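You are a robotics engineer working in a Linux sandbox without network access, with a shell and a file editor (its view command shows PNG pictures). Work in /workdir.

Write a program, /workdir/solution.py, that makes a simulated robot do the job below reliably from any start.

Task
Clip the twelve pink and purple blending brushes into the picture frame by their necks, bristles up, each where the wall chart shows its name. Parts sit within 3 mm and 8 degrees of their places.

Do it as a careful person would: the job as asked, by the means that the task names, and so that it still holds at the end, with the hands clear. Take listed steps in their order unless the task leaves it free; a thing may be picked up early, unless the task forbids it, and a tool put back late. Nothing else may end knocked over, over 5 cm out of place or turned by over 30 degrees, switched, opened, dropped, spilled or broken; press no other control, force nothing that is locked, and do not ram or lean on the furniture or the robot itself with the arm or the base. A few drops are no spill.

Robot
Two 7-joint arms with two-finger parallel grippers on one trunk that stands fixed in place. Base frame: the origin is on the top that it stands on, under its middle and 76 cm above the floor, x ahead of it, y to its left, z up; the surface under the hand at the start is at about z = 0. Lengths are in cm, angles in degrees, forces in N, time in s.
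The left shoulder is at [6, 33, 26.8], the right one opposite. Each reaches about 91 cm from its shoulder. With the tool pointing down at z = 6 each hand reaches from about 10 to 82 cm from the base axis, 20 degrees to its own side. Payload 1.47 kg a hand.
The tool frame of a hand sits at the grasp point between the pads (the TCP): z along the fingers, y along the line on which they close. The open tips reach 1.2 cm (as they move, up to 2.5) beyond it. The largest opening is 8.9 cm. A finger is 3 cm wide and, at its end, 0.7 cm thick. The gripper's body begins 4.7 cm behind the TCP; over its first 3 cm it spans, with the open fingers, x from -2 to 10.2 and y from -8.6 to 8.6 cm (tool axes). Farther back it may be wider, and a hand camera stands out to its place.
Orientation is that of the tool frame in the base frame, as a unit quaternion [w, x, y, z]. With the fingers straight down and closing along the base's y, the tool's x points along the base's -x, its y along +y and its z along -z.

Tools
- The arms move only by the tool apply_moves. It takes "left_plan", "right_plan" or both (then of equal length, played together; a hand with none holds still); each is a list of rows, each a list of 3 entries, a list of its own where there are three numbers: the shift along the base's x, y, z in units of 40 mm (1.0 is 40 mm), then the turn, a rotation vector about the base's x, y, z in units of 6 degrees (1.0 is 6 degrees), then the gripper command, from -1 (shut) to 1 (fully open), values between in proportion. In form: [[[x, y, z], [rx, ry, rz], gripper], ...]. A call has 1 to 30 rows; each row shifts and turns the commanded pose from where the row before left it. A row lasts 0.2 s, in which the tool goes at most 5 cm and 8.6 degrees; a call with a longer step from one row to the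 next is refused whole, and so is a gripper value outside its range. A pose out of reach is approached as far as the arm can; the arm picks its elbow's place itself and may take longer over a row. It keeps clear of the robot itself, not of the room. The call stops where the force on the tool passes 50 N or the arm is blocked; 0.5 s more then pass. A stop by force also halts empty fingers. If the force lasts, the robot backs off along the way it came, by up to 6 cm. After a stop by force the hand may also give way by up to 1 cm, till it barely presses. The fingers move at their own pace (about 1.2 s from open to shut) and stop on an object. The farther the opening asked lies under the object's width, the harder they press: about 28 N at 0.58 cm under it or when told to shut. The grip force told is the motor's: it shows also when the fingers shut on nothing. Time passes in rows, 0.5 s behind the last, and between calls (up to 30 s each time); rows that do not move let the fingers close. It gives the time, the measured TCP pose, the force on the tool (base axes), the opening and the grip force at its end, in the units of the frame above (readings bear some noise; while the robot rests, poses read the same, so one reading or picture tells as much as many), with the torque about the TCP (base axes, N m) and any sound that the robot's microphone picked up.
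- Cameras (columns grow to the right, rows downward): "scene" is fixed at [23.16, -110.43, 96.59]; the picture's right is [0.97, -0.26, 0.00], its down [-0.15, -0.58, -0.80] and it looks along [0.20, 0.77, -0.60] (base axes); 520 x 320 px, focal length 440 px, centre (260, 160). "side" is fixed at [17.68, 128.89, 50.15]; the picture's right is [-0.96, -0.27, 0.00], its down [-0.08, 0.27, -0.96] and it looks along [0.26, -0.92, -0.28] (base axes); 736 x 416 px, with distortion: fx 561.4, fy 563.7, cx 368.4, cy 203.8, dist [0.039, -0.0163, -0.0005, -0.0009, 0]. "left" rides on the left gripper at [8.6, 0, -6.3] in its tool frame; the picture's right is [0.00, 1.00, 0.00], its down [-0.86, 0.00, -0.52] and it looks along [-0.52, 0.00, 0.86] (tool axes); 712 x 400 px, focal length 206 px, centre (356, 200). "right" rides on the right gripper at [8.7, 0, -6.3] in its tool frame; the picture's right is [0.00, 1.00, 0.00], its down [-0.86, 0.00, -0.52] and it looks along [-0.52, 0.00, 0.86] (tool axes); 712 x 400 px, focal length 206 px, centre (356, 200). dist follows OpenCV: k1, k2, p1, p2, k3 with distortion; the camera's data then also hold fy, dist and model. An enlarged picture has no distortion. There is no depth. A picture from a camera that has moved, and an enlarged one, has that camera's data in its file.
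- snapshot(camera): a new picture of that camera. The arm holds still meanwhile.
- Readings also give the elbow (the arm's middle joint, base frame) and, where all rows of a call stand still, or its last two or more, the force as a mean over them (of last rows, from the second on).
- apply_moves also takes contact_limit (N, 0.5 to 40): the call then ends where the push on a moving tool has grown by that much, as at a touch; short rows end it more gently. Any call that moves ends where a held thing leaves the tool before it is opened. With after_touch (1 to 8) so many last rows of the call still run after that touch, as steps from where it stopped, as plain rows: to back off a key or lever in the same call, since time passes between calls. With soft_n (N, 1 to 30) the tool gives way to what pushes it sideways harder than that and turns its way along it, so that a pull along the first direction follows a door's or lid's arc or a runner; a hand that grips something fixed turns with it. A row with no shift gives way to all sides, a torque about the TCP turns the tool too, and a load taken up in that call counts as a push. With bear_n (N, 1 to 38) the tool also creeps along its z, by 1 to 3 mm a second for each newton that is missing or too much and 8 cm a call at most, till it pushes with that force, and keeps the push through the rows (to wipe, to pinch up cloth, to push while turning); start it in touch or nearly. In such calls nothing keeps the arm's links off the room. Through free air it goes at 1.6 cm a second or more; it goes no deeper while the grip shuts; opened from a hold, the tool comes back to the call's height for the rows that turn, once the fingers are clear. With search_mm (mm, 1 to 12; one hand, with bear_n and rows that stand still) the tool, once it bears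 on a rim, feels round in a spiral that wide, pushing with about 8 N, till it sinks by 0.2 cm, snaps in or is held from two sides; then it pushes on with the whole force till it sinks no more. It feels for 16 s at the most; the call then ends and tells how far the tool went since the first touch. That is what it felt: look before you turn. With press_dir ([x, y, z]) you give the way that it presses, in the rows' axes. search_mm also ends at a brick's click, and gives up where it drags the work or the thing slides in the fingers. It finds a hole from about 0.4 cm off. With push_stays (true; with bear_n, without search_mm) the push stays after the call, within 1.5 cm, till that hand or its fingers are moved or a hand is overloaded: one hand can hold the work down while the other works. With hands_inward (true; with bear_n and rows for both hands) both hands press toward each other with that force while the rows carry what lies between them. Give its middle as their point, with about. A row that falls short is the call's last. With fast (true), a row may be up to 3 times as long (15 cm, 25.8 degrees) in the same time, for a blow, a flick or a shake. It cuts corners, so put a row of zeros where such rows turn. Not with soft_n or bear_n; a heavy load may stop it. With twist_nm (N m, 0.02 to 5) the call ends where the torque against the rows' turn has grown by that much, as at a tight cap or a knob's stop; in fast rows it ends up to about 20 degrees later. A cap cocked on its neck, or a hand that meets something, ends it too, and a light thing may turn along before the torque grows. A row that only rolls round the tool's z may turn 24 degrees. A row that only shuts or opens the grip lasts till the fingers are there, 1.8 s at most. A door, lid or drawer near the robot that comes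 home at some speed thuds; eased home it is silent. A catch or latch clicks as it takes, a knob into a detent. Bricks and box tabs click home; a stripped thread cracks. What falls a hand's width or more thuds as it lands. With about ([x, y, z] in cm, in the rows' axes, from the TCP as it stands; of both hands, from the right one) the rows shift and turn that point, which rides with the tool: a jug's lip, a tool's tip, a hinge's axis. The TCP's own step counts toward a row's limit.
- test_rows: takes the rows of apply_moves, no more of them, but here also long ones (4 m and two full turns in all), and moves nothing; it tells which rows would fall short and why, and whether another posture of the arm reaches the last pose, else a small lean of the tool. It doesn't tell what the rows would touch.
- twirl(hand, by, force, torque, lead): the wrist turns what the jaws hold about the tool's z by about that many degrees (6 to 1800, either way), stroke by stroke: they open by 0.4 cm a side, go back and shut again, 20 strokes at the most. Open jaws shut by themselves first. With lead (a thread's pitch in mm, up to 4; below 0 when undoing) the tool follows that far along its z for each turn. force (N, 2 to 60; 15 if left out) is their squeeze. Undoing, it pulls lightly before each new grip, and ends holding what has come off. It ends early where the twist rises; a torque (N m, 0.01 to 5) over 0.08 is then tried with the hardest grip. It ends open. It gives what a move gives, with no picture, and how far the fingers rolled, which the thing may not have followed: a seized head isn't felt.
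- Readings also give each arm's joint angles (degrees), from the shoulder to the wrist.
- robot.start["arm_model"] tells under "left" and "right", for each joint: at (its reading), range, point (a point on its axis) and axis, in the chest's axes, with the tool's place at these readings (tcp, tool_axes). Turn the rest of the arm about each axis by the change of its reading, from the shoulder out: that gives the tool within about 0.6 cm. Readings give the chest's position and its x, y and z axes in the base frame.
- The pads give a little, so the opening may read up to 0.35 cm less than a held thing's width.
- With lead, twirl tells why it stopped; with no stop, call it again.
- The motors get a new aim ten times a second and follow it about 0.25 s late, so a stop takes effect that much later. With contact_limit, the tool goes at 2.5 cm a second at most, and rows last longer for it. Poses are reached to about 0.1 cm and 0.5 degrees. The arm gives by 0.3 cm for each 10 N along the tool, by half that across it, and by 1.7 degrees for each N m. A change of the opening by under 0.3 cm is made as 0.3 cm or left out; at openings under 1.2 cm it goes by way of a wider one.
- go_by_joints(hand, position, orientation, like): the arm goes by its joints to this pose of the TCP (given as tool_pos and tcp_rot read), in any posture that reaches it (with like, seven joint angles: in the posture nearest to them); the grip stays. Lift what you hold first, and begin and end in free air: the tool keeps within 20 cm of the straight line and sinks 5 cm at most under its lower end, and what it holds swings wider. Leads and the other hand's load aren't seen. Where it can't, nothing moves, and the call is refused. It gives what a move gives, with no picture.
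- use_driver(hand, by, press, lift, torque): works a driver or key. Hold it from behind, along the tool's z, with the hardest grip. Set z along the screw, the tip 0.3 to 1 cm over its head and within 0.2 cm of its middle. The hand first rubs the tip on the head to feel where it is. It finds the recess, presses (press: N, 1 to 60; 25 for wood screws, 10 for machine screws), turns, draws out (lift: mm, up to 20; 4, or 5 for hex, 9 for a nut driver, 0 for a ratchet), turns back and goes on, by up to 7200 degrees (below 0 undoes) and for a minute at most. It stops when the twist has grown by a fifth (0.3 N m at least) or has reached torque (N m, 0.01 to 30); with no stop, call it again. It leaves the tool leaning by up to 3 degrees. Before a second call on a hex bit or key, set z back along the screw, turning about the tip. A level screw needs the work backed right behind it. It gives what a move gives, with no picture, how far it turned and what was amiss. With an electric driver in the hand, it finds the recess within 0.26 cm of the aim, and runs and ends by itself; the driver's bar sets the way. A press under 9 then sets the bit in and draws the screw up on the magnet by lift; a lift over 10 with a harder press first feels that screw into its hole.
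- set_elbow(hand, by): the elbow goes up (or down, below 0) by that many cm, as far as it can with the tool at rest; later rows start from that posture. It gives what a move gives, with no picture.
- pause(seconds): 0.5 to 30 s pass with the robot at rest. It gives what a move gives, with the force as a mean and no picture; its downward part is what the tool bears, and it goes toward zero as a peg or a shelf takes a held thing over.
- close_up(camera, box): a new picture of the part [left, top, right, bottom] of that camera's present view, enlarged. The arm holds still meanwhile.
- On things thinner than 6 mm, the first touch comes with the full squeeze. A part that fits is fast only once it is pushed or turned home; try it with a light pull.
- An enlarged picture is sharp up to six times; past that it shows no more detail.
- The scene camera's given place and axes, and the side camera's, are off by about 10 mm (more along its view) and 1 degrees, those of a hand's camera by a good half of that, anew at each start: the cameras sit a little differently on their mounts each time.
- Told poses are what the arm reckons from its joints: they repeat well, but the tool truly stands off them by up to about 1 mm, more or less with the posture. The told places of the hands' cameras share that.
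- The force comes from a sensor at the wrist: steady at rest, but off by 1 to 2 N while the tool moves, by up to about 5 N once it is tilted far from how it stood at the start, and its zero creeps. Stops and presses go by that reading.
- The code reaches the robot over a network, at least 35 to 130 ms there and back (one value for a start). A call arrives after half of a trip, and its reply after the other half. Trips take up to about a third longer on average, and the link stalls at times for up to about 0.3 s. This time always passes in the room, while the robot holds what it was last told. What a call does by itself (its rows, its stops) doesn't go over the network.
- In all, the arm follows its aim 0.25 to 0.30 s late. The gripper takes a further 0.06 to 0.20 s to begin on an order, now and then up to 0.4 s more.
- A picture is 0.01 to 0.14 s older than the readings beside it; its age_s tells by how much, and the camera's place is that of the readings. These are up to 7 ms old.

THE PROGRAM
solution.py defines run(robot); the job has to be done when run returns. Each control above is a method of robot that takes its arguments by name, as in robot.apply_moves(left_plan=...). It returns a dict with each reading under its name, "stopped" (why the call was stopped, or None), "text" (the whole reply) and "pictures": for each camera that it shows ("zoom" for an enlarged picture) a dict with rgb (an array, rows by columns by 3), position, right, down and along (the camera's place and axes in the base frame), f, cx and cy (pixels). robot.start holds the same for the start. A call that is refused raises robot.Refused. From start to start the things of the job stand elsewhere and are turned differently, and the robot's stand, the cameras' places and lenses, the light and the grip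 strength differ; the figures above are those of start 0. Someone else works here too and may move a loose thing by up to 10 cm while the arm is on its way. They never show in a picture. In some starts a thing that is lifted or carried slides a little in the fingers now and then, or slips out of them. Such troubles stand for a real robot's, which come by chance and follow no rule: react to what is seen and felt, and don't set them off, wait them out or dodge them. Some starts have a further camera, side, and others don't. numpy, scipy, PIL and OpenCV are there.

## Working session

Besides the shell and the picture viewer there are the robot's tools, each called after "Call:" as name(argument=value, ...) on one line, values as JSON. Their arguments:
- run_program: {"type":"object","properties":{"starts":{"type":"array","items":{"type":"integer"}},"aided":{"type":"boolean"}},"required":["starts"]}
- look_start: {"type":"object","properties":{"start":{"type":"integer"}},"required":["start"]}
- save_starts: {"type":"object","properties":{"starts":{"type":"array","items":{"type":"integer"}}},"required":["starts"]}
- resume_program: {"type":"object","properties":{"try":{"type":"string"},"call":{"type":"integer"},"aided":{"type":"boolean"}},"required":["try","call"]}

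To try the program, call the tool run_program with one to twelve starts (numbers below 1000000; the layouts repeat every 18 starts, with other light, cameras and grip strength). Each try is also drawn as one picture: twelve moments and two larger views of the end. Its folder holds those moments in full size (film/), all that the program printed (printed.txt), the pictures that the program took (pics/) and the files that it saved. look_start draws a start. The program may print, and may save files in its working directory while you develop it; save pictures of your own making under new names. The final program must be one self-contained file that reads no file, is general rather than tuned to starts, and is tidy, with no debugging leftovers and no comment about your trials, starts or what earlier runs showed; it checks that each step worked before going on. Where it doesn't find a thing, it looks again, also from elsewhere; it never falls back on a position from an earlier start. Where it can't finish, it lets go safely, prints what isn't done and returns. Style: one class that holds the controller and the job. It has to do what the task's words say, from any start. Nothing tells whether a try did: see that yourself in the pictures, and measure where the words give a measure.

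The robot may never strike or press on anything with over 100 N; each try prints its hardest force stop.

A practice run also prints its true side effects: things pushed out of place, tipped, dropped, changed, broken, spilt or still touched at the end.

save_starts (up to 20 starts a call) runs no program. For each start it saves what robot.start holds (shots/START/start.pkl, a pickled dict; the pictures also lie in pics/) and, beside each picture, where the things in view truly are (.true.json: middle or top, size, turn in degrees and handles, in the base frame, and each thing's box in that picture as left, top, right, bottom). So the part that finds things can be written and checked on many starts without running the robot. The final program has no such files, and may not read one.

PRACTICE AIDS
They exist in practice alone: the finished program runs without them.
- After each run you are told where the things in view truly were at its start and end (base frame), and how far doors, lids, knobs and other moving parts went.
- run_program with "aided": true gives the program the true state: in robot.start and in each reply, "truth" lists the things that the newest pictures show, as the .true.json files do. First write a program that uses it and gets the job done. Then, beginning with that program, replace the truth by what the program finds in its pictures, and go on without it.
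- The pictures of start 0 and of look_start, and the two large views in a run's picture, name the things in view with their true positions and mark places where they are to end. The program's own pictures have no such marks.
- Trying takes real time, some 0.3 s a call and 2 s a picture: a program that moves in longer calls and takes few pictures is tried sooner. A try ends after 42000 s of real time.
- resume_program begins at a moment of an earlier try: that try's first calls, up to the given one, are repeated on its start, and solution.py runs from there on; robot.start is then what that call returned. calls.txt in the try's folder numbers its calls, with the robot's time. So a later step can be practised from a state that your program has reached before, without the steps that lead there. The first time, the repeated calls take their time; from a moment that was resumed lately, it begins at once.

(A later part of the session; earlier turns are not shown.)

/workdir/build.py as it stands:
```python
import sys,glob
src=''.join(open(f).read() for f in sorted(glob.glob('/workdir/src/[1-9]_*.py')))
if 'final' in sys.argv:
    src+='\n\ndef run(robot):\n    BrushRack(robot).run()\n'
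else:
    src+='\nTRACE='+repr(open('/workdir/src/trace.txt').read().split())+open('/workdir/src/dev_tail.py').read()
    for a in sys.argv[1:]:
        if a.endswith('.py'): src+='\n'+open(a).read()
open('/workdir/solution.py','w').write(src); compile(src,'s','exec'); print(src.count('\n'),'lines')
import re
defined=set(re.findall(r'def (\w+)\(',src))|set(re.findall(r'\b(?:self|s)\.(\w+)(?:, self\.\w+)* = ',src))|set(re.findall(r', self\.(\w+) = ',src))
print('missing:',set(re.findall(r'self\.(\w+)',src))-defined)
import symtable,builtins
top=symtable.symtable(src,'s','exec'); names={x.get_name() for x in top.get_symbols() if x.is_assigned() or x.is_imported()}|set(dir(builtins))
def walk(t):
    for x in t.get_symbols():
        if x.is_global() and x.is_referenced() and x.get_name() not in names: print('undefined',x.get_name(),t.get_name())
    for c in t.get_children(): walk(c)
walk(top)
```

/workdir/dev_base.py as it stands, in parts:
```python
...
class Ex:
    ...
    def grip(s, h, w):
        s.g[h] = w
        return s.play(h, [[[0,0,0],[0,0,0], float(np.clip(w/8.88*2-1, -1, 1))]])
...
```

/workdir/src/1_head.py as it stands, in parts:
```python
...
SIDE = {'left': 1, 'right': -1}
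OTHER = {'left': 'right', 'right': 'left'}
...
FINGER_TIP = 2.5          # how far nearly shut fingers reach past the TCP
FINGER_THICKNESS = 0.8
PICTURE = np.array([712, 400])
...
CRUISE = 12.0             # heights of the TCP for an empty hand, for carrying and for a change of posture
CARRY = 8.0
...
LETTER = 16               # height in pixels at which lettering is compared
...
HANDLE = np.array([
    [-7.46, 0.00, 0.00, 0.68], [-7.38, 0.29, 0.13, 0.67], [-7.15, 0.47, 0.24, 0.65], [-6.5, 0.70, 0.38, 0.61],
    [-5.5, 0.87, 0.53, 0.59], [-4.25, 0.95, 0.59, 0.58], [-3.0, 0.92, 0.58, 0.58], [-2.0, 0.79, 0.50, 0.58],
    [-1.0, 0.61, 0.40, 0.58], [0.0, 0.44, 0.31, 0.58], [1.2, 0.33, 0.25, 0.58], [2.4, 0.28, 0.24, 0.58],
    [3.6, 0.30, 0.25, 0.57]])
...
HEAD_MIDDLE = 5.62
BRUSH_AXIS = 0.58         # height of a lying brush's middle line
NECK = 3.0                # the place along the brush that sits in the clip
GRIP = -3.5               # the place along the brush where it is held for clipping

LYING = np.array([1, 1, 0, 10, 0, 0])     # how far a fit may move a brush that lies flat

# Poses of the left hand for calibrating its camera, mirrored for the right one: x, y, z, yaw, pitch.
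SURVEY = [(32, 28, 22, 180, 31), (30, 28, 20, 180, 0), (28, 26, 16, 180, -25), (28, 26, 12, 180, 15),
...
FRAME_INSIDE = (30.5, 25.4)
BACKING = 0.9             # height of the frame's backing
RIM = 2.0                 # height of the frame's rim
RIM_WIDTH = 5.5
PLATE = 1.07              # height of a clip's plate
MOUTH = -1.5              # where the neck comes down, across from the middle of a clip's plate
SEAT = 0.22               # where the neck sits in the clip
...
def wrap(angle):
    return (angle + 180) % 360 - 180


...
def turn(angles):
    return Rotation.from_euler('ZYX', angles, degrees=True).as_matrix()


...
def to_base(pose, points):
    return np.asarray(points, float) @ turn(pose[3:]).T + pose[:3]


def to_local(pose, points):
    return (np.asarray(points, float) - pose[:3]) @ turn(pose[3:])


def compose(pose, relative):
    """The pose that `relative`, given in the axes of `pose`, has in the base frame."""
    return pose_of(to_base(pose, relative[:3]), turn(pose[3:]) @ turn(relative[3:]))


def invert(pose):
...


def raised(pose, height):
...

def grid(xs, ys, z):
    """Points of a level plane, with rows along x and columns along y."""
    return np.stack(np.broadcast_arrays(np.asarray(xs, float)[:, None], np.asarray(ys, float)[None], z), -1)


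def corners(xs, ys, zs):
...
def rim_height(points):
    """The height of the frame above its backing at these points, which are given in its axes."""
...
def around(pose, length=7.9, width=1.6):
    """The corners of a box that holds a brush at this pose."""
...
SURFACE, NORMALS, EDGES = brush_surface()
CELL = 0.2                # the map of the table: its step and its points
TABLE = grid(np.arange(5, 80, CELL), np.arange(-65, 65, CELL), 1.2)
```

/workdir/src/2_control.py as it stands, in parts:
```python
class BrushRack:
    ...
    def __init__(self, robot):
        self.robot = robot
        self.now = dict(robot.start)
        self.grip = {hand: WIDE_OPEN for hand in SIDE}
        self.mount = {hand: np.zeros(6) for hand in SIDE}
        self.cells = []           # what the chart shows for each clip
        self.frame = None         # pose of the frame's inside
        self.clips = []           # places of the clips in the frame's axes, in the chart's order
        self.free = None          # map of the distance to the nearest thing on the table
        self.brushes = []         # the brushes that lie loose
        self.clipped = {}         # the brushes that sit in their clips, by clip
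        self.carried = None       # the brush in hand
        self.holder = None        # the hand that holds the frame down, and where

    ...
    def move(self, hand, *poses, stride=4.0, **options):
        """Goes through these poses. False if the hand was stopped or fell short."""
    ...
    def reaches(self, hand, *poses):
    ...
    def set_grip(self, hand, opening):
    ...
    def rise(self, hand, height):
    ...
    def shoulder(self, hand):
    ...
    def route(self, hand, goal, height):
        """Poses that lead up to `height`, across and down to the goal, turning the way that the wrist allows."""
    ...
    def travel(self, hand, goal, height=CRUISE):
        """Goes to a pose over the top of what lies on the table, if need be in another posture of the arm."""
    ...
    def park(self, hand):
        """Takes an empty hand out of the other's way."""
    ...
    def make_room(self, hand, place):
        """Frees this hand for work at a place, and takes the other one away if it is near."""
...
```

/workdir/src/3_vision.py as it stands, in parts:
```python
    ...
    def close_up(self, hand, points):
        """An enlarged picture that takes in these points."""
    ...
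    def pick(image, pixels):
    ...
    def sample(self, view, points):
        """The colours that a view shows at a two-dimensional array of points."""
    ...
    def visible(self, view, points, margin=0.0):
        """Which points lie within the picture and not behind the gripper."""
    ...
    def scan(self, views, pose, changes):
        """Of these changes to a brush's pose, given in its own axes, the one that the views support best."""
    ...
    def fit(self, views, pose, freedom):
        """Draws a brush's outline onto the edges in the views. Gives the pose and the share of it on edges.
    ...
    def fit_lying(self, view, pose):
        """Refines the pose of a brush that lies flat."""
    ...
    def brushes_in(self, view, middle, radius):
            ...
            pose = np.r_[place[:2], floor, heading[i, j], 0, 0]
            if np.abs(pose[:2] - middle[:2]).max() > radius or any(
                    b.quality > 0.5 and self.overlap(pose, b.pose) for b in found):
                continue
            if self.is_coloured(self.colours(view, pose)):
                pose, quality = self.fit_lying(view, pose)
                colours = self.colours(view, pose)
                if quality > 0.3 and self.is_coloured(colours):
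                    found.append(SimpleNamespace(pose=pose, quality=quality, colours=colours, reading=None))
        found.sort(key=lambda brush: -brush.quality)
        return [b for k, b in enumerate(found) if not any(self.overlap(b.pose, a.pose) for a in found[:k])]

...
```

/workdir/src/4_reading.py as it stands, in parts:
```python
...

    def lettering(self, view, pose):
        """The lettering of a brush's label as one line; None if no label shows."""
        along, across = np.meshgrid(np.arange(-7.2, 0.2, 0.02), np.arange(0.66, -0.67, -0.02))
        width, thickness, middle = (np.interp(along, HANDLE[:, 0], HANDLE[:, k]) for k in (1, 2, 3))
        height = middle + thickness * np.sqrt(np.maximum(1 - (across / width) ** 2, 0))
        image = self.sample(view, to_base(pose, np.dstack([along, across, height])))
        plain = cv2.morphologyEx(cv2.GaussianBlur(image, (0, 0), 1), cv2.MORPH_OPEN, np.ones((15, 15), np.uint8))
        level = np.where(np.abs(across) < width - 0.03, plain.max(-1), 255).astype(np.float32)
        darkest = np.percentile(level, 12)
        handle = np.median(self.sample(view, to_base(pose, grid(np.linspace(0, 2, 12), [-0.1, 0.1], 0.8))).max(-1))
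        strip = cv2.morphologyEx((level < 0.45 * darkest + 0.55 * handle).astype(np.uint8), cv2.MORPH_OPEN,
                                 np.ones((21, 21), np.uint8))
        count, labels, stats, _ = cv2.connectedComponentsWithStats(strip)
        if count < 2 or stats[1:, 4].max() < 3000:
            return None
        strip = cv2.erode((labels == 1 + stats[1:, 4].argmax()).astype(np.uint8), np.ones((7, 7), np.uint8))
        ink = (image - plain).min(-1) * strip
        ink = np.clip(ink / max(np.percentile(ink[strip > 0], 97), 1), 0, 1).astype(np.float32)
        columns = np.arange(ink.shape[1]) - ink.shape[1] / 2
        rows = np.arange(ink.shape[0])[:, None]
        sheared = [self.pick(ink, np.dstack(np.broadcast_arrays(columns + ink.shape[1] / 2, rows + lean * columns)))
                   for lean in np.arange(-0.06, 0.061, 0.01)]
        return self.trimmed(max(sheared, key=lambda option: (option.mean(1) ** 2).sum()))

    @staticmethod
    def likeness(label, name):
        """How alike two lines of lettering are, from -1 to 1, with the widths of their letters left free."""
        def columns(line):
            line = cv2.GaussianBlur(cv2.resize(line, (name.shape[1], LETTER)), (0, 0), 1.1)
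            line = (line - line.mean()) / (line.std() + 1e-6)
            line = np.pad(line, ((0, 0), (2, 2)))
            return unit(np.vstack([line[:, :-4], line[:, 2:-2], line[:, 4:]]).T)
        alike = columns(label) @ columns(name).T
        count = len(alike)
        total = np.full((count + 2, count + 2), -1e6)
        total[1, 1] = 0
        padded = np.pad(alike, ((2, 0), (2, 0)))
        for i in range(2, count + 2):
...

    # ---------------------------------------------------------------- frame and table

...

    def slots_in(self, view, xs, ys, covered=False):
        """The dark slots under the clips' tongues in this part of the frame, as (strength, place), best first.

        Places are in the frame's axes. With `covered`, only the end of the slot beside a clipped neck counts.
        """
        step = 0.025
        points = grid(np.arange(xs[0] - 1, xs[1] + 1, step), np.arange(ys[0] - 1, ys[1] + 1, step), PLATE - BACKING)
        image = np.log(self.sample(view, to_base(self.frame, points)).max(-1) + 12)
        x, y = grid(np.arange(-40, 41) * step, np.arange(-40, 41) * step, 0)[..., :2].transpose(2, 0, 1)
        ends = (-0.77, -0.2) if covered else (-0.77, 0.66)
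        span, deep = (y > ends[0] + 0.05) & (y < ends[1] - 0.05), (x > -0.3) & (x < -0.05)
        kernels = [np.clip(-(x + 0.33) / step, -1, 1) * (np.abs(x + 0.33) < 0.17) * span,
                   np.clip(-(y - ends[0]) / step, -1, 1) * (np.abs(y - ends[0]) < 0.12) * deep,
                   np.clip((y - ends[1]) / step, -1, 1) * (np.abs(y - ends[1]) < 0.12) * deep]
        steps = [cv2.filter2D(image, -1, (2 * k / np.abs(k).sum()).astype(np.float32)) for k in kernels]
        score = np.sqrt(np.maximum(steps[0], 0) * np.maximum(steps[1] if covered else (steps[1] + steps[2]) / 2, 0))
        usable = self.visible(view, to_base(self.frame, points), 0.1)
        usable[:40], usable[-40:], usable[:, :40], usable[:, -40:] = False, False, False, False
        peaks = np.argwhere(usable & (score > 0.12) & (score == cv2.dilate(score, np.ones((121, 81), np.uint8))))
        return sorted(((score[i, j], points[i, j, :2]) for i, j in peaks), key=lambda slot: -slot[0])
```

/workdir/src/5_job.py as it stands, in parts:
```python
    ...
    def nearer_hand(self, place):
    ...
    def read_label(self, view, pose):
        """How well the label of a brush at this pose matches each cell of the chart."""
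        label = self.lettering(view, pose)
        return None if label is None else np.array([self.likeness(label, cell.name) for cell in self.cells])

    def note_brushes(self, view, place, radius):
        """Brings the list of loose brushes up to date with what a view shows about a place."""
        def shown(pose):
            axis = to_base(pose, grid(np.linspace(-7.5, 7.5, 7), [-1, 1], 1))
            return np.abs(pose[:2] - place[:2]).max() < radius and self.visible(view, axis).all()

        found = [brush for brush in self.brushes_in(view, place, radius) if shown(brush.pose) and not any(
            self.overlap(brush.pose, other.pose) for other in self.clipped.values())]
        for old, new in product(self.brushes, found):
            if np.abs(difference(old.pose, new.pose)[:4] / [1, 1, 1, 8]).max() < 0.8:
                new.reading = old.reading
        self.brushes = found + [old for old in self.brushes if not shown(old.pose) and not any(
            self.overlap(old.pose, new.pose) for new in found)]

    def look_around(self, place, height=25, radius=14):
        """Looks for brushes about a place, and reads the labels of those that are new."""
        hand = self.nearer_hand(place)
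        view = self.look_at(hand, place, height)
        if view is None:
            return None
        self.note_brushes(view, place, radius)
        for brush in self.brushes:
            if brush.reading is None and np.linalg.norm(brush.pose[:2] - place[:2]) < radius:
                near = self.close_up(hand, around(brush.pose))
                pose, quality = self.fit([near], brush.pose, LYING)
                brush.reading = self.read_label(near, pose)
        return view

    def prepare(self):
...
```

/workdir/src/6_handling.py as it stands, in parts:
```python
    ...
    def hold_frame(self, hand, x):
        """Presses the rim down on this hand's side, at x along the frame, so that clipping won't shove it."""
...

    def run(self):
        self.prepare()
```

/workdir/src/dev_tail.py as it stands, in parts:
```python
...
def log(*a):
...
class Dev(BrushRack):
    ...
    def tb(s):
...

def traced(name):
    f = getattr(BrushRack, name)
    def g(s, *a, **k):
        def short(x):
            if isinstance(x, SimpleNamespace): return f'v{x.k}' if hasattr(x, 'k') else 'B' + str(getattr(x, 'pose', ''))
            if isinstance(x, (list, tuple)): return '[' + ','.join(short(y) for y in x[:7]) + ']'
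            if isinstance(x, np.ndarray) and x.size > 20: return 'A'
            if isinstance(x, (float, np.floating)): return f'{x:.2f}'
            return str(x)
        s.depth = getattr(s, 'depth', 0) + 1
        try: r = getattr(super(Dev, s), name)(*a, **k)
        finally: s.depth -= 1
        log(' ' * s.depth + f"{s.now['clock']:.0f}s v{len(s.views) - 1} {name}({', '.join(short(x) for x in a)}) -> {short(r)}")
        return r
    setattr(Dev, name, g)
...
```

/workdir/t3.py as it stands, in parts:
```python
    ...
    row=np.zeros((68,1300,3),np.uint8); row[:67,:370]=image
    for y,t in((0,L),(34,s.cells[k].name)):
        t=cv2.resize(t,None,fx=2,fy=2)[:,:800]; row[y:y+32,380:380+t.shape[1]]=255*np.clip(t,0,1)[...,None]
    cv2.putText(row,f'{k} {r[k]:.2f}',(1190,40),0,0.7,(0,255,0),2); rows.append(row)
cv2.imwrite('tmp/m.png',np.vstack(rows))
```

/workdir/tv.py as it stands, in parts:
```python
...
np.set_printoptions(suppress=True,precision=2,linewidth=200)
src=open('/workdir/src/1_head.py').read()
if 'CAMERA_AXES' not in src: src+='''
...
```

View /workdir/tmp/m.png

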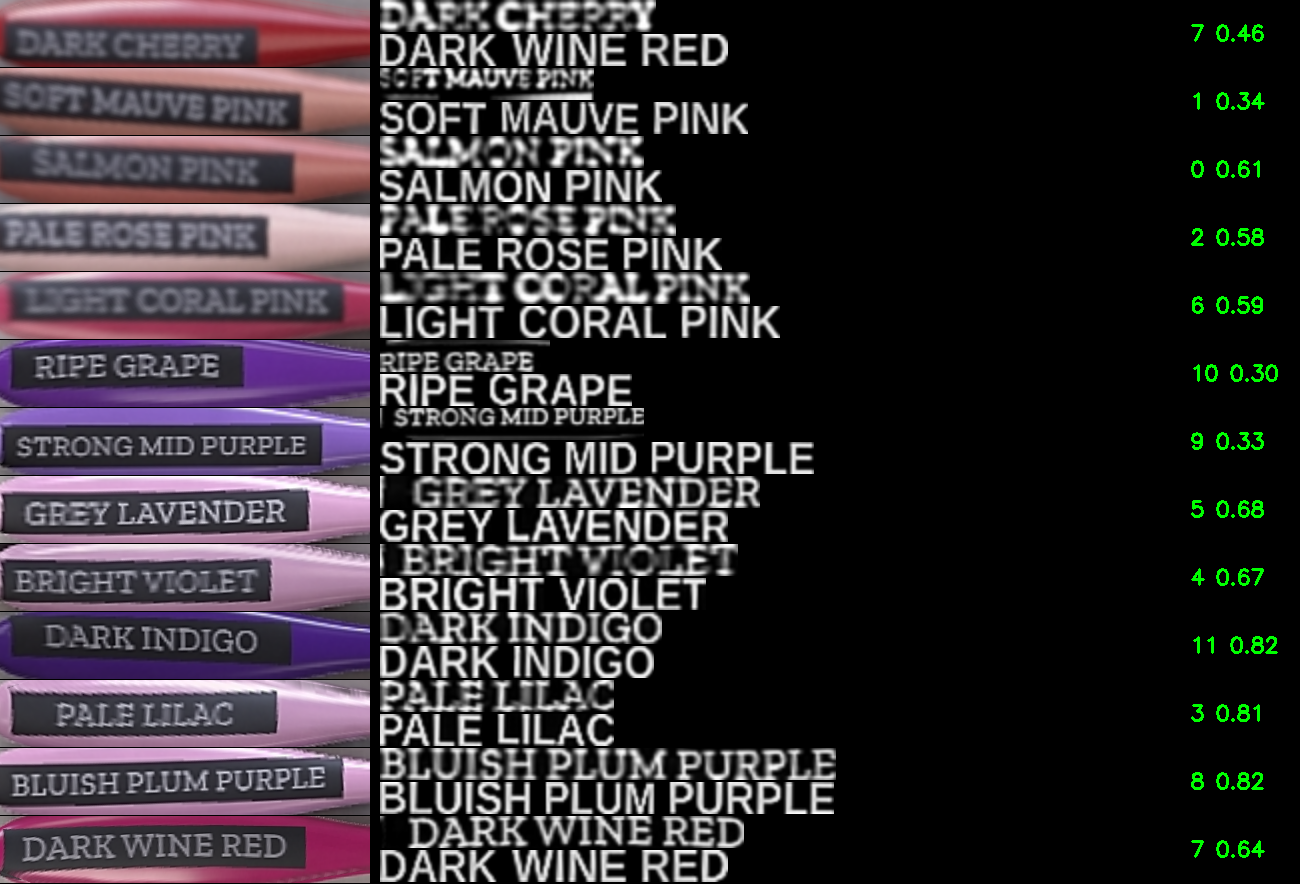

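```bash
cd /workdir && python - <<'E'
p='/workdir/src/4_reading.py'; s=open(p).read()
a=s.index("    def lettering("); b=s.index("    # ---------------------------------------------------------------- frame and table")
s=s[:a]+'''    def lettering(self, view, pose):
        """The band along a brush's handle that has the most upright strokes, which is its label's lettering."""
        along, across = np.meshgrid(np.arange(-7.4, 0.4, 0.02), np.arange(0.7, -0.71, -0.02))
        width, thickness, middle = (np.interp(along, HANDLE[:, 0], HANDLE[:, k]) for k in (1, 2, 3))
        height = middle + thickness * np.sqrt(np.maximum(1 - (across / width) ** 2, 0))
        image = cv2.GaussianBlur(self.sample(view, to_base(pose, np.dstack([along, across, height]))), (0, 0), 0.6)
        ink = cv2.morphologyEx(image, cv2.MORPH_TOPHAT, np.ones((1, 25), np.uint8)).min(-1) * (np.abs(across) < width)
        rows, columns = np.indices(ink.shape)
        options = [self.pick(ink, np.dstack([columns, rows + lean * (columns - 170)]))
                   for lean in np.arange(-0.07, 0.071, 0.01)]
        strokes = np.array([np.sqrt(np.abs(np.diff(option)) + 0.5).mean(1) for option in options])
        sums = np.cumsum(strokes, 1)
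        merits = [(2 * (sums[:, 3 + size:-3] - sums[:, 3:-3 - size]) - (sums[:, 6 + size:] - sums[:, :-6 - size])
                   - (size - 6) * np.percentile(strokes, 20)) / np.sqrt(size) for size in range(18, 27)]
        size = int(np.argmax([merit.max() for merit in merits]))
        option, top = np.unravel_index(merits[size].argmax(), merits[size].shape)
        band = options[option][top + 4:top + 22 + size]
        return cv2.resize(band, (round(band.shape[1] * LETTER / len(band)), LETTER), interpolation=cv2.INTER_AREA)

    @staticmethod
    def likeness(label, name):
        """How well a name shows in a line of lettering, up to 1, with the widths of its letters left free."""
        def columns(line):
            line = cv2.GaussianBlur(np.pad(line, ((0, 0), (6, 6))), (0, 0), 1.0)
            patches = np.vstack([line[:, k:k + line.shape[1] - 8] for k in range(0, 9, 2)]).T
            patches = patches - patches.mean(1, keepdims=True)
            size = np.linalg.norm(patches, axis=1, keepdims=True)
            return patches / np.hypot(size, 0.1 * np.percentile(size, 80) + 1e-6)

        alike = columns(name) @ columns(label).T
        straight, stayed = np.zeros(alike.shape[1]), np.zeros(alike.shape[1])
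        for row in alike:
            before = np.r_[-1e3, -1e3, np.maximum(straight, stayed)]
            straight, stayed = row + np.maximum(before[1:-1], before[:-2] - 0.4), row + straight - 0.4
        return straight.max() / len(alike)

'''+s[b:]
open(p,'w').write(s)
p='/workdir/src/5_job.py'; s=open(p).read()
s=s.replace("return None if label is None else np.array([self.likeness","return np.array([self.likeness")
open(p,'w').write(s)
E
sed -i "s/for y,t in((0,L)/for y,t in((0,L\/np.percentile(L,98))/; s/f'{k} {r\[k\]:.2f}',(1190/f'{k} {r[k]:.2f} {np.sort(r)[-2]:.2f}',(1100/" t3.py; python t3.py 015_start20
```

```text
(no output)
```

View /workdir/tmp/m.png

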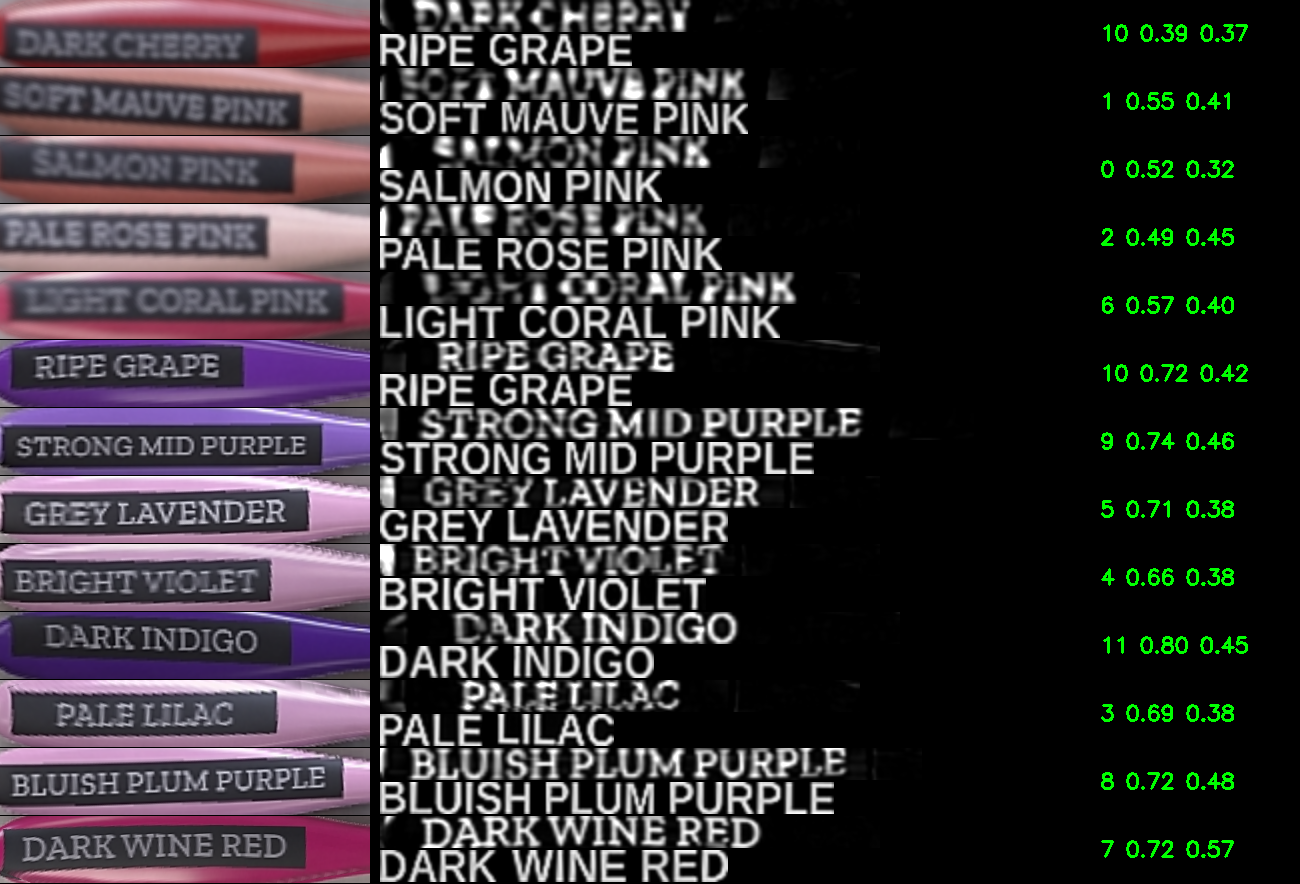

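```bash
cd /workdir && python - <<'E'
p='/workdir/src/4_reading.py'; s=open(p).read()
a=s.index("    def slots_in(")
s=s[:a]+'''    def slots_in(self, view, xs, ys):
        """The dark slots under the clips' tongues in this part of the frame, as (strength, place), best first.

        The view has to be slanted along the frame's x. Places are in the frame's axes.
        """
        step = 0.025
        points = grid(np.arange(xs[0] - 1, xs[1] + 1, step), np.arange(ys[0] - 1, ys[1] + 1, step), PLATE - BACKING)
        image = np.log(self.sample(view, to_base(self.frame, points)).max(-1) + 12)
        x, y = grid(np.arange(-40, 41) * step, np.arange(-40, 41) * step, 0)[..., :2].transpose(2, 0, 1)
        x = x * np.sign(np.mean(xs) - to_local(self.frame, view.position)[0])
        span, deep = (y > -0.72) & (y < 0.61), (x > -0.3) & (x < -0.05)
        kernels = [np.clip(-(x + 0.33) / step, -1, 1) * (np.abs(x + 0.33) < 0.17) * span,
                   np.clip(-(y + 0.77) / step, -1, 1) * (np.abs(y + 0.77) < 0.12) * deep,
                   np.clip((y - 0.66) / step, -1, 1) * (np.abs(y - 0.66) < 0.12) * deep]
        steps = [cv2.filter2D(image, -1, (2 * k / np.abs(k).sum()).astype(np.float32)) for k in kernels]
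        score = np.sqrt(np.maximum(steps[0], 0) * np.maximum((steps[1] + steps[2]) / 2, 0))
        usable = self.visible(view, to_base(self.frame, points), 0.1)
        usable[:40], usable[-40:], usable[:, :40], usable[:, -40:] = False, False, False, False
        peaks = np.argwhere(usable & (score > 0.12) & (score == cv2.dilate(score, np.ones((161, 201), np.uint8))))
        return sorted(((score[i, j], points[i, j, :2]) for i, j in peaks), key=lambda slot: -slot[0])

'''
open(p,'w').write(s)

p='/workdir/src/5_job.py'; s=open(p).read()
s=s.replace('''                near = self.close_up(hand, around(brush.pose))
                pose, quality = self.fit([near], brush.pose, LYING)
                brush.reading = self.read_label(near, pose)
''','''                label = to_base(brush.pose, corners([-7.5, 0.5], [-1, 1], [1]))
                brush.reading = self.read_label(self.close_up(hand, label), brush.pose)
''').replace("                new.reading = old.reading\n","                new.reading, new.failed = old.reading, old.failed\n")
s+='''    def named(self, index):
        """The loose brush whose label gives the name in this cell of the chart."""
        brushes = [b for b in self.brushes if b.reading is not None and b.reading.argmax() == index]
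        brush = max(brushes, key=lambda b: b.reading[index], default=None)
        return brush if brush and brush.reading[index] > 0.48 else None

    def find(self, index):
        """Looks for the brush that belongs in a clip until it lies in the middle of the view. None if it is nowhere."""
        brush = self.named(index)
        last = brush.pose[:2] if brush else self.last_seen.get(index, self.frame[:2])
        places = [last] + sorted(corners([24, 40, 56], [-44, -22, 0, 22, 44], [0])[:, :2],
                                 key=lambda place: np.linalg.norm(place - last))
        for _ in range(len(places) + 6):
            if brush is None and not places:
                break
            place = brush.pose[:2] if brush else places.pop(0)
            self.look_around(place, 22 if brush else 30)
            known, brush = brush, self.named(index)
            if known and brush and np.linalg.norm(brush.pose[:2] - place) < 3:
                return brush
        return None

'''
open(p,'w').write(s)

p='/workdir/src/3_vision.py'; s=open(p).read()
s=s.replace("colours=colours, reading=None))","colours=colours, reading=None, failed=[]))")
open(p,'w').write(s)

p='/workdir/src/2_control.py'; s=open(p).read()
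s=s.replace("        self.carried = None ","        self.last_seen = {}       # where the brush for each clip was last\n        self.carried = None ")
open(p,'w').write(s)

p='/workdir/src/1_head.py'; s=open(p).read()
s=s.replace("FINGER_THICKNESS = 0.8","FINGER_THICKNESS = 0.75").replace("RIM_WIDTH = 5.5","RIM_WIDTH = 6.5").replace("MOUTH = -1.5 ","MOUTH = -1.65").replace("-1.65","-1.65").replace("MOUTH = -1.65             #","MOUTH = -1.65             #")
s=s.replace("""# Poses of the left hand""","""# Grasps: the place along the brush, and the yaw and pitch of the tool against it. The first ones serve for clipping.
CLIPPING_GRASPS = [(GRIP, 180, 0), (GRIP - 0.5, 180, 0), (GRIP + 0.5, 180, 0)]
GRASPS = CLIPPING_GRASPS + list(product([1.0, 1.8, 0.0, -1.5, -4.2, -6.0, HEAD_MIDDLE], [180, 0], [0, 20, -20, 35, 50]))

# Poses of the left hand""")
open(p,'w').write(s)

p='/workdir/src/6_handling.py'; s=open(p).read()
s=s[:s.index("    def run(self):")]
s='''    # ---------------------------------------------------------------- taking and laying down

    def obstacles(self, brush):
        """Points of the other brushes, the frame and the clips near a brush."""
        span = np.arange(-10, 10, 0.15)
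        x, y, _ = to_local(self.frame, brush.pose[:3])
        frame = grid(x + span, y + span, 0.0).reshape(-1, 3)
        frame[:, 2] = rim_height(frame)
        for clip in self.clips:
            frame[(np.abs(frame[:, :2] - clip + [0, 0.2]) < [0.4, 1.0]).all(1), 2] = 1.0
        frame = frame[(np.abs(frame[:, :2]) < np.array(FRAME_INSIDE) / 2 + RIM_WIDTH).all(1)]
        others = [other for other in self.brushes + list(self.clipped.values())
                  if other is not brush and np.linalg.norm(other.pose[:2] - brush.pose[:2]) < 18]
        return np.vstack([to_base(self.frame, frame)] + [to_base(other.pose, SURFACE) for other in others])

    @staticmethod
    def fingers_at(brush, grasp, obstacles):
        """For a grasp: the tool's pose, the opening, and the least room that this leaves beside a finger."""
        along, yaw, pitch = grasp
        middle = np.r_[to_base(brush.pose, [along, 0, BRUSH_AXIS]), brush.pose[3:5], 0]
        corner = turn([yaw, pitch, 0]) @ [1.5 * np.sign(pitch), 0, -FINGER_TIP]
        tool = compose(middle, np.r_[[0, 0, TIP_HEIGHT - BRUSH_AXIS] - corner, yaw, pitch, 0])

        def beside(points):
            x, y, z = to_local(tool, points).T
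            near = (np.abs(x) < 1.65) & (z > -FINGER_TIP)
            return y[near], np.where(z[near] + FINGER_TIP > 1.3, 1.4, FINGER_THICKNESS)

        own, _ = beside(to_base(brush.pose, SURFACE))
        y, thickness = beside(obstacles)
        gaps = np.array([np.min((-y - thickness)[y <= 0], initial=9) + own.min(),
                         np.min((y - thickness)[y > 0], initial=9) - own.max()])
        low, high = np.array([own.min(), own.max()]) + np.clip(gaps / 2, 0.08, 0.45) * [-1, 1]
        return compose(tool, np.array([0, (low + high) / 2, 0, 0, 0, 0])), high - low, gaps.min() / 2

    def choose_grasp(self, hand, brush):
        """The handiest grasp that is in reach and has not failed on a brush as it lies."""
        obstacles, options = self.obstacles(brush), []
        for grasp in GRASPS:
            tool, _, room = self.fingers_at(brush, grasp, obstacles)
            along, yaw, pitch = grasp
            cost = 0.1 * abs(along - GRIP) if grasp in CLIPPING_GRASPS else (
                1 + 0.05 * abs(along) + 0.02 * abs(pitch) + 0.1 * (yaw == 0))
            cost += 2 * max(0.3 - room, 0) + 10 * (room < 0.1) + 20 * brush.failed.count(grasp)
            options.append((cost, grasp, tool))
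        for _, grasp, tool in sorted(options, key=lambda option: option[0]):
            if self.reaches(hand, *self.route(hand, backed(tool, 4.5), CRUISE), tool):
                return grasp
        return None

    def take(self, hand, brush):
        """Picks a brush up. False if it was not where it had been seen, or the fingers didn't get it."""
        grasp = self.choose_grasp(hand, brush)
        if grasp is None:
            return False
        tool, self.grip[hand], _ = self.fingers_at(brush, grasp, self.obstacles(brush))
        if not self.travel(hand, backed(tool, 4.5)):
            brush.failed.append(grasp)
            return False
        view = self.close_up(hand, around(brush.pose, width=4))
        pose, quality = self.fit_lying(view, brush.pose)
        if quality < 0.25:
            return False
        brush.pose = pose
        for other in self.brushes:
            if other is not brush and np.linalg.norm(other.pose[:2] - pose[:2]) < 6:
                refined, quality = self.fit([view], other.pose, 0.15 * LYING)
                other.pose = refined if quality > 0.35 else other.pose
        tool, opening, _ = self.fingers_at(brush, grasp, self.obstacles(brush))
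        if abs(opening - self.grip[hand]) > 0.3:
            self.set_grip(hand, opening)
        self.move(hand, backed(tool, 1.6))
        self.move(hand, tool, stride=0.2, contact_limit=3)
        if self.pose(hand)[2] < tool[2] + 0.3 and 0.3 < self.set_grip(hand, 0) < 2.8:
            brush.held = compose(invert(self.pose(hand)), brush.pose)
            brush.held[1], brush.held[3], brush.grasp = 0, grasp[1], grasp
            self.brushes.remove(brush)
            self.carried = brush
            return True
        brush.failed.append(grasp)
        self.set_grip(hand, opening)
        self.move(hand, backed(tool, 4.5))
        return False

    def check_hold(self, hand):
        """Measures how the carried brush sits in the fingers. Gives the view, or None if the brush is gone."""
        brush = self.carried
        if self.now[hand + '_opening'] < 0.25:
            return None
        tool = self.pose(hand)
        view = self.close_up(hand, around(compose(tool, brush.held), 9, 3))
        pivot = np.array([brush.grasp[0], 0, BRUSH_AXIS])
        slides = corners(np.arange(-2.4, 2.5, 0.2), np.arange(-0.6, 0.7, 0.3), np.arange(-24, 25, 3))
        changes = np.zeros((len(slides), 6))
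        changes[:, [0, 2, 4]] = slides
        changes[:, :3] += pivot - turn(changes[:, 3:]) @ pivot
        pose, quality = self.fit([view], compose(tool, brush.held), HELD)
        if quality < 0.55:
            start = self.scan([view], compose(tool, brush.held), changes)
            pose, quality = max((pose, quality), self.fit([view], start, 3 * HELD), key=lambda result: result[1])
        if quality < 0.2:
            return None
        brush.held = compose(invert(tool), pose)
        return view

    def let_go(self, hand):
        """Opens just wide enough to free the carried brush, and backs off."""
        brush, self.carried = self.carried, None
        brush.pose, brush.failed = compose(self.pose(hand), brush.held), []
        self.set_grip(hand, max(self.now[hand + '_opening'] + 0.7, 1.8))
        self.move(hand, backed(self.pose(hand), 4.5), stride=1.5)
        return brush

    def free_spots(self, hand):
        """Poses for a brush on the bare table within this hand's easy reach, the nearest first."""
        here = compose(self.pose(hand), self.carried.held)
        spots = corners(np.arange(12, 66, 2), np.arange(-56, 57, 2), np.arange(-90, 91, 30))
        along = np.linspace(-6.5, 6.5, 7) * np.exp(1j * np.radians(spots[:, 2:]))
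        axes = np.stack([spots[:, :1] + along.real, spots[:, 1:2] + along.imag, 0 * along.real], -1)
        room = self.pick(self.free, (axes - TABLE[0, 0])[..., 1::-1] / CELL)
        room = np.minimum(room, (np.abs(to_local(self.frame, axes))[..., :2] - np.array(FRAME_INSIDE) / 2).max(-1) - RIM_WIDTH)
        for other in self.brushes:
            x, y, _ = np.moveaxis(to_local(other.pose, axes), -1, 0)
            room = np.minimum(room, np.hypot(np.maximum(np.abs(x) - 6.5, 0), y) - 1.2)
        distance = np.linalg.norm(axes[:, 1, :2] - self.shoulder(hand), axis=1)
        cost = (np.linalg.norm(spots[:, :2] - here[:2], axis=1) + 0.05 * np.abs(spots[:, 2])
                + 15 * np.maximum(3.2 - room.min(1), 0))
        good = np.flatnonzero((room.min(1) > 2.2) & (distance > 20) & (distance < 58))
        return [np.array([x, y, 0, yaw, 0, 0]) for x, y, yaw in spots[good[cost[good].argsort()]]]

    def lay_down(self, hand):
        """Lays the carried brush flat on a free spot of the table. False if that didn't succeed."""
        tried = []
        for spot in self.free_spots(hand)[:200]:
            if len(tried) == 6 or any(np.linalg.norm(spot[:2] - other[:2]) < 4 for other in tried):
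                continue
            tried.append(spot)
            tool = compose(spot, invert(self.carried.held))
            if not self.reaches(hand, *self.route(hand, raised(tool, tool[2] + 4), CARRY), tool):
                continue
            self.make_room(hand, spot)
            if not self.travel(hand, raised(tool, tool[2] + 4), CARRY) or self.check_hold(hand) is None:
                return False
            tool = compose(spot, invert(self.carried.held))
            self.move(hand, raised(tool, tool[2] + 2.6))
            self.move(hand, raised(tool, tool[2] - 0.3), stride=0.2, contact_limit=3)
            tips = to_base(self.pose(hand), corners([-1.5, 1.5], [-1, 1], [-FINGER_TIP]))
            if min(self.pose(hand)[2] - tool[2], tips[:, 2].min()) < 0.4:
                self.brushes.append(self.let_go(hand))
                return True
        return False

'''+s+'''    # ---------------------------------------------------------------- clipping

    def tool_for_neck(self, hand, neck):
        """The tool's pose that has the carried brush's neck lowest above a place in the frame.

        Near the rim the brush is tilted, so that it and the fingertips just clear the slope.
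        """
        held, outside = self.carried.held, self.now[hand + '_opening'] / 2 + FINGER_THICKNESS + 0.05
        tips = to_local(held, corners([-1.5, 1.5], [-outside, -1, 1, outside], [-FINGER_TIP - 0.05]))
        points = np.r_[SURFACE[SURFACE[:, 2] < 0.9][::3], tips] - [NECK, 0, BRUSH_AXIS]
        angles = corners([0, -2, -4], np.arange(0, 5), np.arange(0, -21, -2))
        placed = points @ turn(angles).transpose(0, 2, 1) + np.r_[neck, 0]
        heights = (rim_height(placed) - placed[..., 2]).max(1)
        best = (heights + np.abs(angles) @ [0.02, 0.02, 0.004]).argmin()
        pose = compose(np.r_[neck, heights[best], angles[best]], np.array([-NECK, 0, -BRUSH_AXIS, 0, 0, 0]))
        return compose(compose(self.frame, pose), invert(held))

    def fit_for_clipping(self):
        """Whether the carried brush sits by its handle, level enough and low enough between the fingertips."""
        tool = invert(self.carried.held)
        tips = to_base(tool, corners([-1.5, 1.5], [0], [-FINGER_TIP]))
        return (abs(wrap(tool[3] - 180)) < 10 and np.abs(tool[4:]).max() < 15 and -5.2 < tips[:, 0].mean() < -2.2
                and tips[:, 2].min() > -0.15 and tips[:, 2].mean() < 0.5)

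    def clip_in(self, hand, index):
        """Slides the neck of the carried brush under a clip's tongue. False if the brush is still in hand or lost."""
        clip = self.clips[index]
        if not self.hold_frame(OTHER[hand], -4.0 if clip[0] > NECK else 4.0):
            raise RuntimeError('the frame could not be held')
        mouth = self.tool_for_neck(hand, clip + [0, MOUTH])
        if not self.travel(hand, raised(mouth, mouth[2] + 3), CARRY) or self.check_hold(hand) is None:
            return False
        if not self.fit_for_clipping():
            return False
        self.close_up(hand, to_base(self.frame, corners([-3, 3], [-3, 3], [0]) + np.r_[clip, 0]))
        mouth = self.tool_for_neck(hand, clip + [0, MOUTH])
        self.move(hand, raised(mouth, mouth[2] + 2))
        self.move(hand, raised(mouth, mouth[2] - 0.4), stride=0.15, contact_limit=2.5)
        high = self.pose(hand)[2] - mouth[2]
        self.note = high
        if self.check_hold(hand) is None or high > 0.3:
            return False
        path = [self.tool_for_neck(hand, clip + [0, across]) for across in (MOUTH, -1.2, -0.8, -0.4, SEAT)]
        if not self.move(hand, *path, stride=0.15, contact_limit=14):
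            return False
        self.check_hold(hand)
        self.clipped[index] = brush = self.let_go(hand)
        view = self.close_up(hand, around(brush.pose, width=3))
        brush.pose, brush.quality = self.fit_lying(view, np.r_[brush.pose[:2], BACKING, brush.pose[3], 0, 0])
        return True

    # ---------------------------------------------------------------- the job

    def fill(self, index):
        """Gets the brush for one clip into it."""
        for _ in range(8):
            brush = self.find(index)
            if brush is None:
                return False
            hand = self.nearer_hand(brush.pose)
            self.last_seen[index] = brush.pose[:2]
            if not self.take(hand, brush):
                continue
            if self.rise(hand, CARRY) and brush.grasp in CLIPPING_GRASPS and self.clip_in(hand, index):
                return True
            if self.now[hand + '_opening'] < 0.25 or not (self.rise(hand, CARRY) and self.lay_down(hand)):
                self.last_seen[index] = compose(self.pose(hand), brush.held)[:2]
                self.carried = None
                self.set_grip(hand, 3)
        return False

    def run(self):
        self.prepare()
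        rows, hand = [list(range(6)), list(range(6, 12))], 'left'
        while any(rows):
            def hand_for(row):
                brush = self.named(row[0])
                return self.nearer_hand(brush.pose) if brush else None
            row = max((row for row in rows if row), key=lambda row: hand_for(row) == hand)
            hand, index = hand_for(row), row.pop(0)
            if not self.fill(index):
                print('not done', index)
        for hand in SIDE:
            self.park(hand)
'''
open(p,'w').write(s)
p='/workdir/src/1_head.py'; s=open(p).read()
s=s.replace('''def grid(xs''','''def backed(tool, distance):
    """A tool's pose drawn back along its fingers."""
    return np.r_[to_base(tool, [0, 0, distance]), tool[3:]]


def grid(xs''').replace("FINGER_THICKNESS = 0.75\n","FINGER_THICKNESS = 0.75\nTIP_HEIGHT = 0.17         # height of the fingertips above what a brush lies on when it is taken\n")
s=s.replace("# how far a fit may move a brush that lies flat\n","# how far a fit may move a brush that lies flat\nHELD = np.array([0.5, 0.3, 0.15, 2, 2, 2])    # and one that is held\n")
open(p,'w').write(s)
p='/workdir/src/dev_tail.py'; s=open(p).read()
s=s.replace("def traced(name):","""    def check_hold(s, hand):
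        r = super().check_hold(hand)
        log('      held', s.carried.held, 'op', s.now[hand + '_opening'], 'F', s.now[hand + '_force'], 'tool', s.pose(hand), 'note', getattr(s, 'note', None), 'q', np.round(s.now[hand + '_joint angles'])); s.note = None
        s.err(compose(s.pose(hand), s.carried.held)); return r
    def err(s, pose, tag=''):
        t = s.tb()
        if len(t):
            c = to_base(pose, [0, 0, 1.2]); k = np.linalg.norm(t[:, :3] - c, axis=1).argmin()
            log('      true', tag, t[k], 'seen-true', np.r_[c - t[k, :3], wrap(pose[3] - t[k, 3])])
    def take(s, hand, brush):
        r = super().take(hand, brush); s.err(brush.pose, 'take'); log(f"{s.now['clock']:.0f}s v{len(s.views)-1} take", hand, r, brush.pose, getattr(brush, 'grasp', None), 'op', s.now[hand + '_opening']); return r
    def clip_in(s, hand, index):
        r = super().clip_in(hand, index); log(f"{s.now['clock']:.0f}s v{len(s.views)-1} clip_in", hand, index, r)
        if index in s.clipped: s.err(s.clipped[index].pose, f'CLIPPED q {s.clipped[index].quality:.2f}')
        return r

def traced(name):""")
open(p,'w').write(s)
E
echo "read_chart solve_mount frame_in look_around choose_grasp lay_down fill hold_frame" > src/trace.txt; python build.py
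```

```text
1213 lines
missing: set()
undefined __class__ g
```

Call:
run_program(starts=[20], aided=true)

```text
start 20: the program ran to its end; ended at 1477 s after 1225 calls; force stops 0; side effects: none; picture: runs/016_start20/film.png
truly, at the start (base frame, cm): blending brush middle [37.4, 35.5, 1.2], turned -1.0 degrees; blending brush middle [37.7, 31.9, 1.2], turned 8.0 degrees; blending brush middle [36.8, 27.4, 1.2], turned -9.0 degrees; blending brush middle [32.5, -17.9, 1.2], turned 9.0 degrees; blending brush middle [33.7, -21.0, 1.2], turned -5.0 degrees; blending brush middle [32.8, -24.4, 1.2], turned -1.0 degrees; blending brush middle [21.1, 36.4, 1.2], turned -42.0 degrees; blending brush middle [18.6, -24.8, 1.2], turned -82.0 degrees; blending brush middle [32.6, -27.3, 1.2], turned 1.0 degrees; blending brush middle [32.9, -30.3, 1.2], turned 5.0 degrees; blending brush middle [39.8, -38.0, 1.2], turned 7.0 degrees; blending brush middle [32.2, -32.9, 1.2], turned 4.0 degrees; sixth lower clip tongue middle [40.4, -5.7, 1.6], turned to -0.0 degrees (shut 0.0, open 28.0); fifth lower clip tongue middle [40.7, -2.1, 1.6], turned to -0.0 degrees (shut 0.0, open 28.0); sixth upper clip tongue middle [55.7, -6.3, 1.6], turned to -0.0 degrees (shut 0.0, open 28.0); first lower clip tongue middle [40.4, 13.4, 1.6], turned to -0.0 degrees (shut 0.0, open 28.0)
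truly, at the end (base frame, cm): blending brush middle [53.4, 14.9, 2.1], turned -1.0 degrees; blending brush middle [52.9, 9.6, 2.1], turned -3.0 degrees; blending brush middle [53.1, 5.0, 2.1], turned -1.0 degrees; blending brush middle [48.4, -19.8, 1.2], turned 24.0 degrees; blending brush middle [53.1, -3.0, 2.1], turned -3.0 degrees; blending brush middle [52.1, -15.1, 0.6], turned 3.0 degrees; blending brush middle [38.0, 12.6, 2.1], turned -3.0 degrees; blending brush middle [37.7, 8.8, 2.1], turned -2.0 degrees; blending brush middle [37.8, 5.2, 2.1], turned -2.0 degrees; blending brush middle [36.2, -34.4, 0.8], turned 6.0 degrees; blending brush middle [37.8, -2.8, 2.1], turned -4.0 degrees; blending brush middle [37.6, -6.5, 2.1], turned -3.0 degrees; label strip middle [31.2, -45.6, 0.1], its own corners [[29.1, -42.5, 0.1], [32.5, -49.1, 0.1], [33.3, -48.7, 0.1], [29.9, -42.1, 0.1]], 100% lying open; label strip middle [35.8, -48.6, 0.1], its own corners [[36.3, -45.3, 0.3], [34.5, -51.6, 0.3], [35.3, -51.9, 0.3], [37.1, -45.6, 0.3]], 100% lying open; label strip middle [28.0, -46.3, 0.0], its own corners [[26.7, -42.8, 0.1], [28.5, -50.0, 0.1], [29.3, -49.8, 0.1], [27.5, -42.6, 0.1]], 100% lying open; blank card middle [30.0, 51.5, 0.0], turned -86.0 degrees
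truly, parts that move: sixth lower clip tongue turns from 0 (shut) to 28 (open) degrees: -0 at the start, -0 to 4.2 on the way, -0 at the end; fifth lower clip tongue turns from 0 (shut) to 28 (open) degrees: -0 at the start, -0 to 3.4 on the way, -0 at the end; sixth upper clip tongue turns from 0 (shut) to 28 (open) degrees: -0 at the start, -0 to -0 on the way, -0 at the end; first lower clip tongue turns from 0 (shut) to 28 (open) degrees: -0 at the start, -0 to 7.1 on the way, 0 at the end; fourth lower clip tongue turns from 0 (shut) to 28 (open) degrees: -0 at the start, -0 to -0 on the way, -0 at the end; loose clip tongue turns from 0 (shut) to 28 (open) degrees: -0 at the start, -0 to -0 on the way, -0 at the end; loose clip tongue turns from 0 (shut) to 28 (open) degrees: -0 at the start, -0 to -0 on the way, -0 at the end; loose clip tongue turns from 0 (shut) to 28 (open) degrees: -0 at the start, -0 to -0 on the way, -0 at the end
not done 3
not done 5
not done 9
real 5023 clock 1477.0 views 290 calls 902
```

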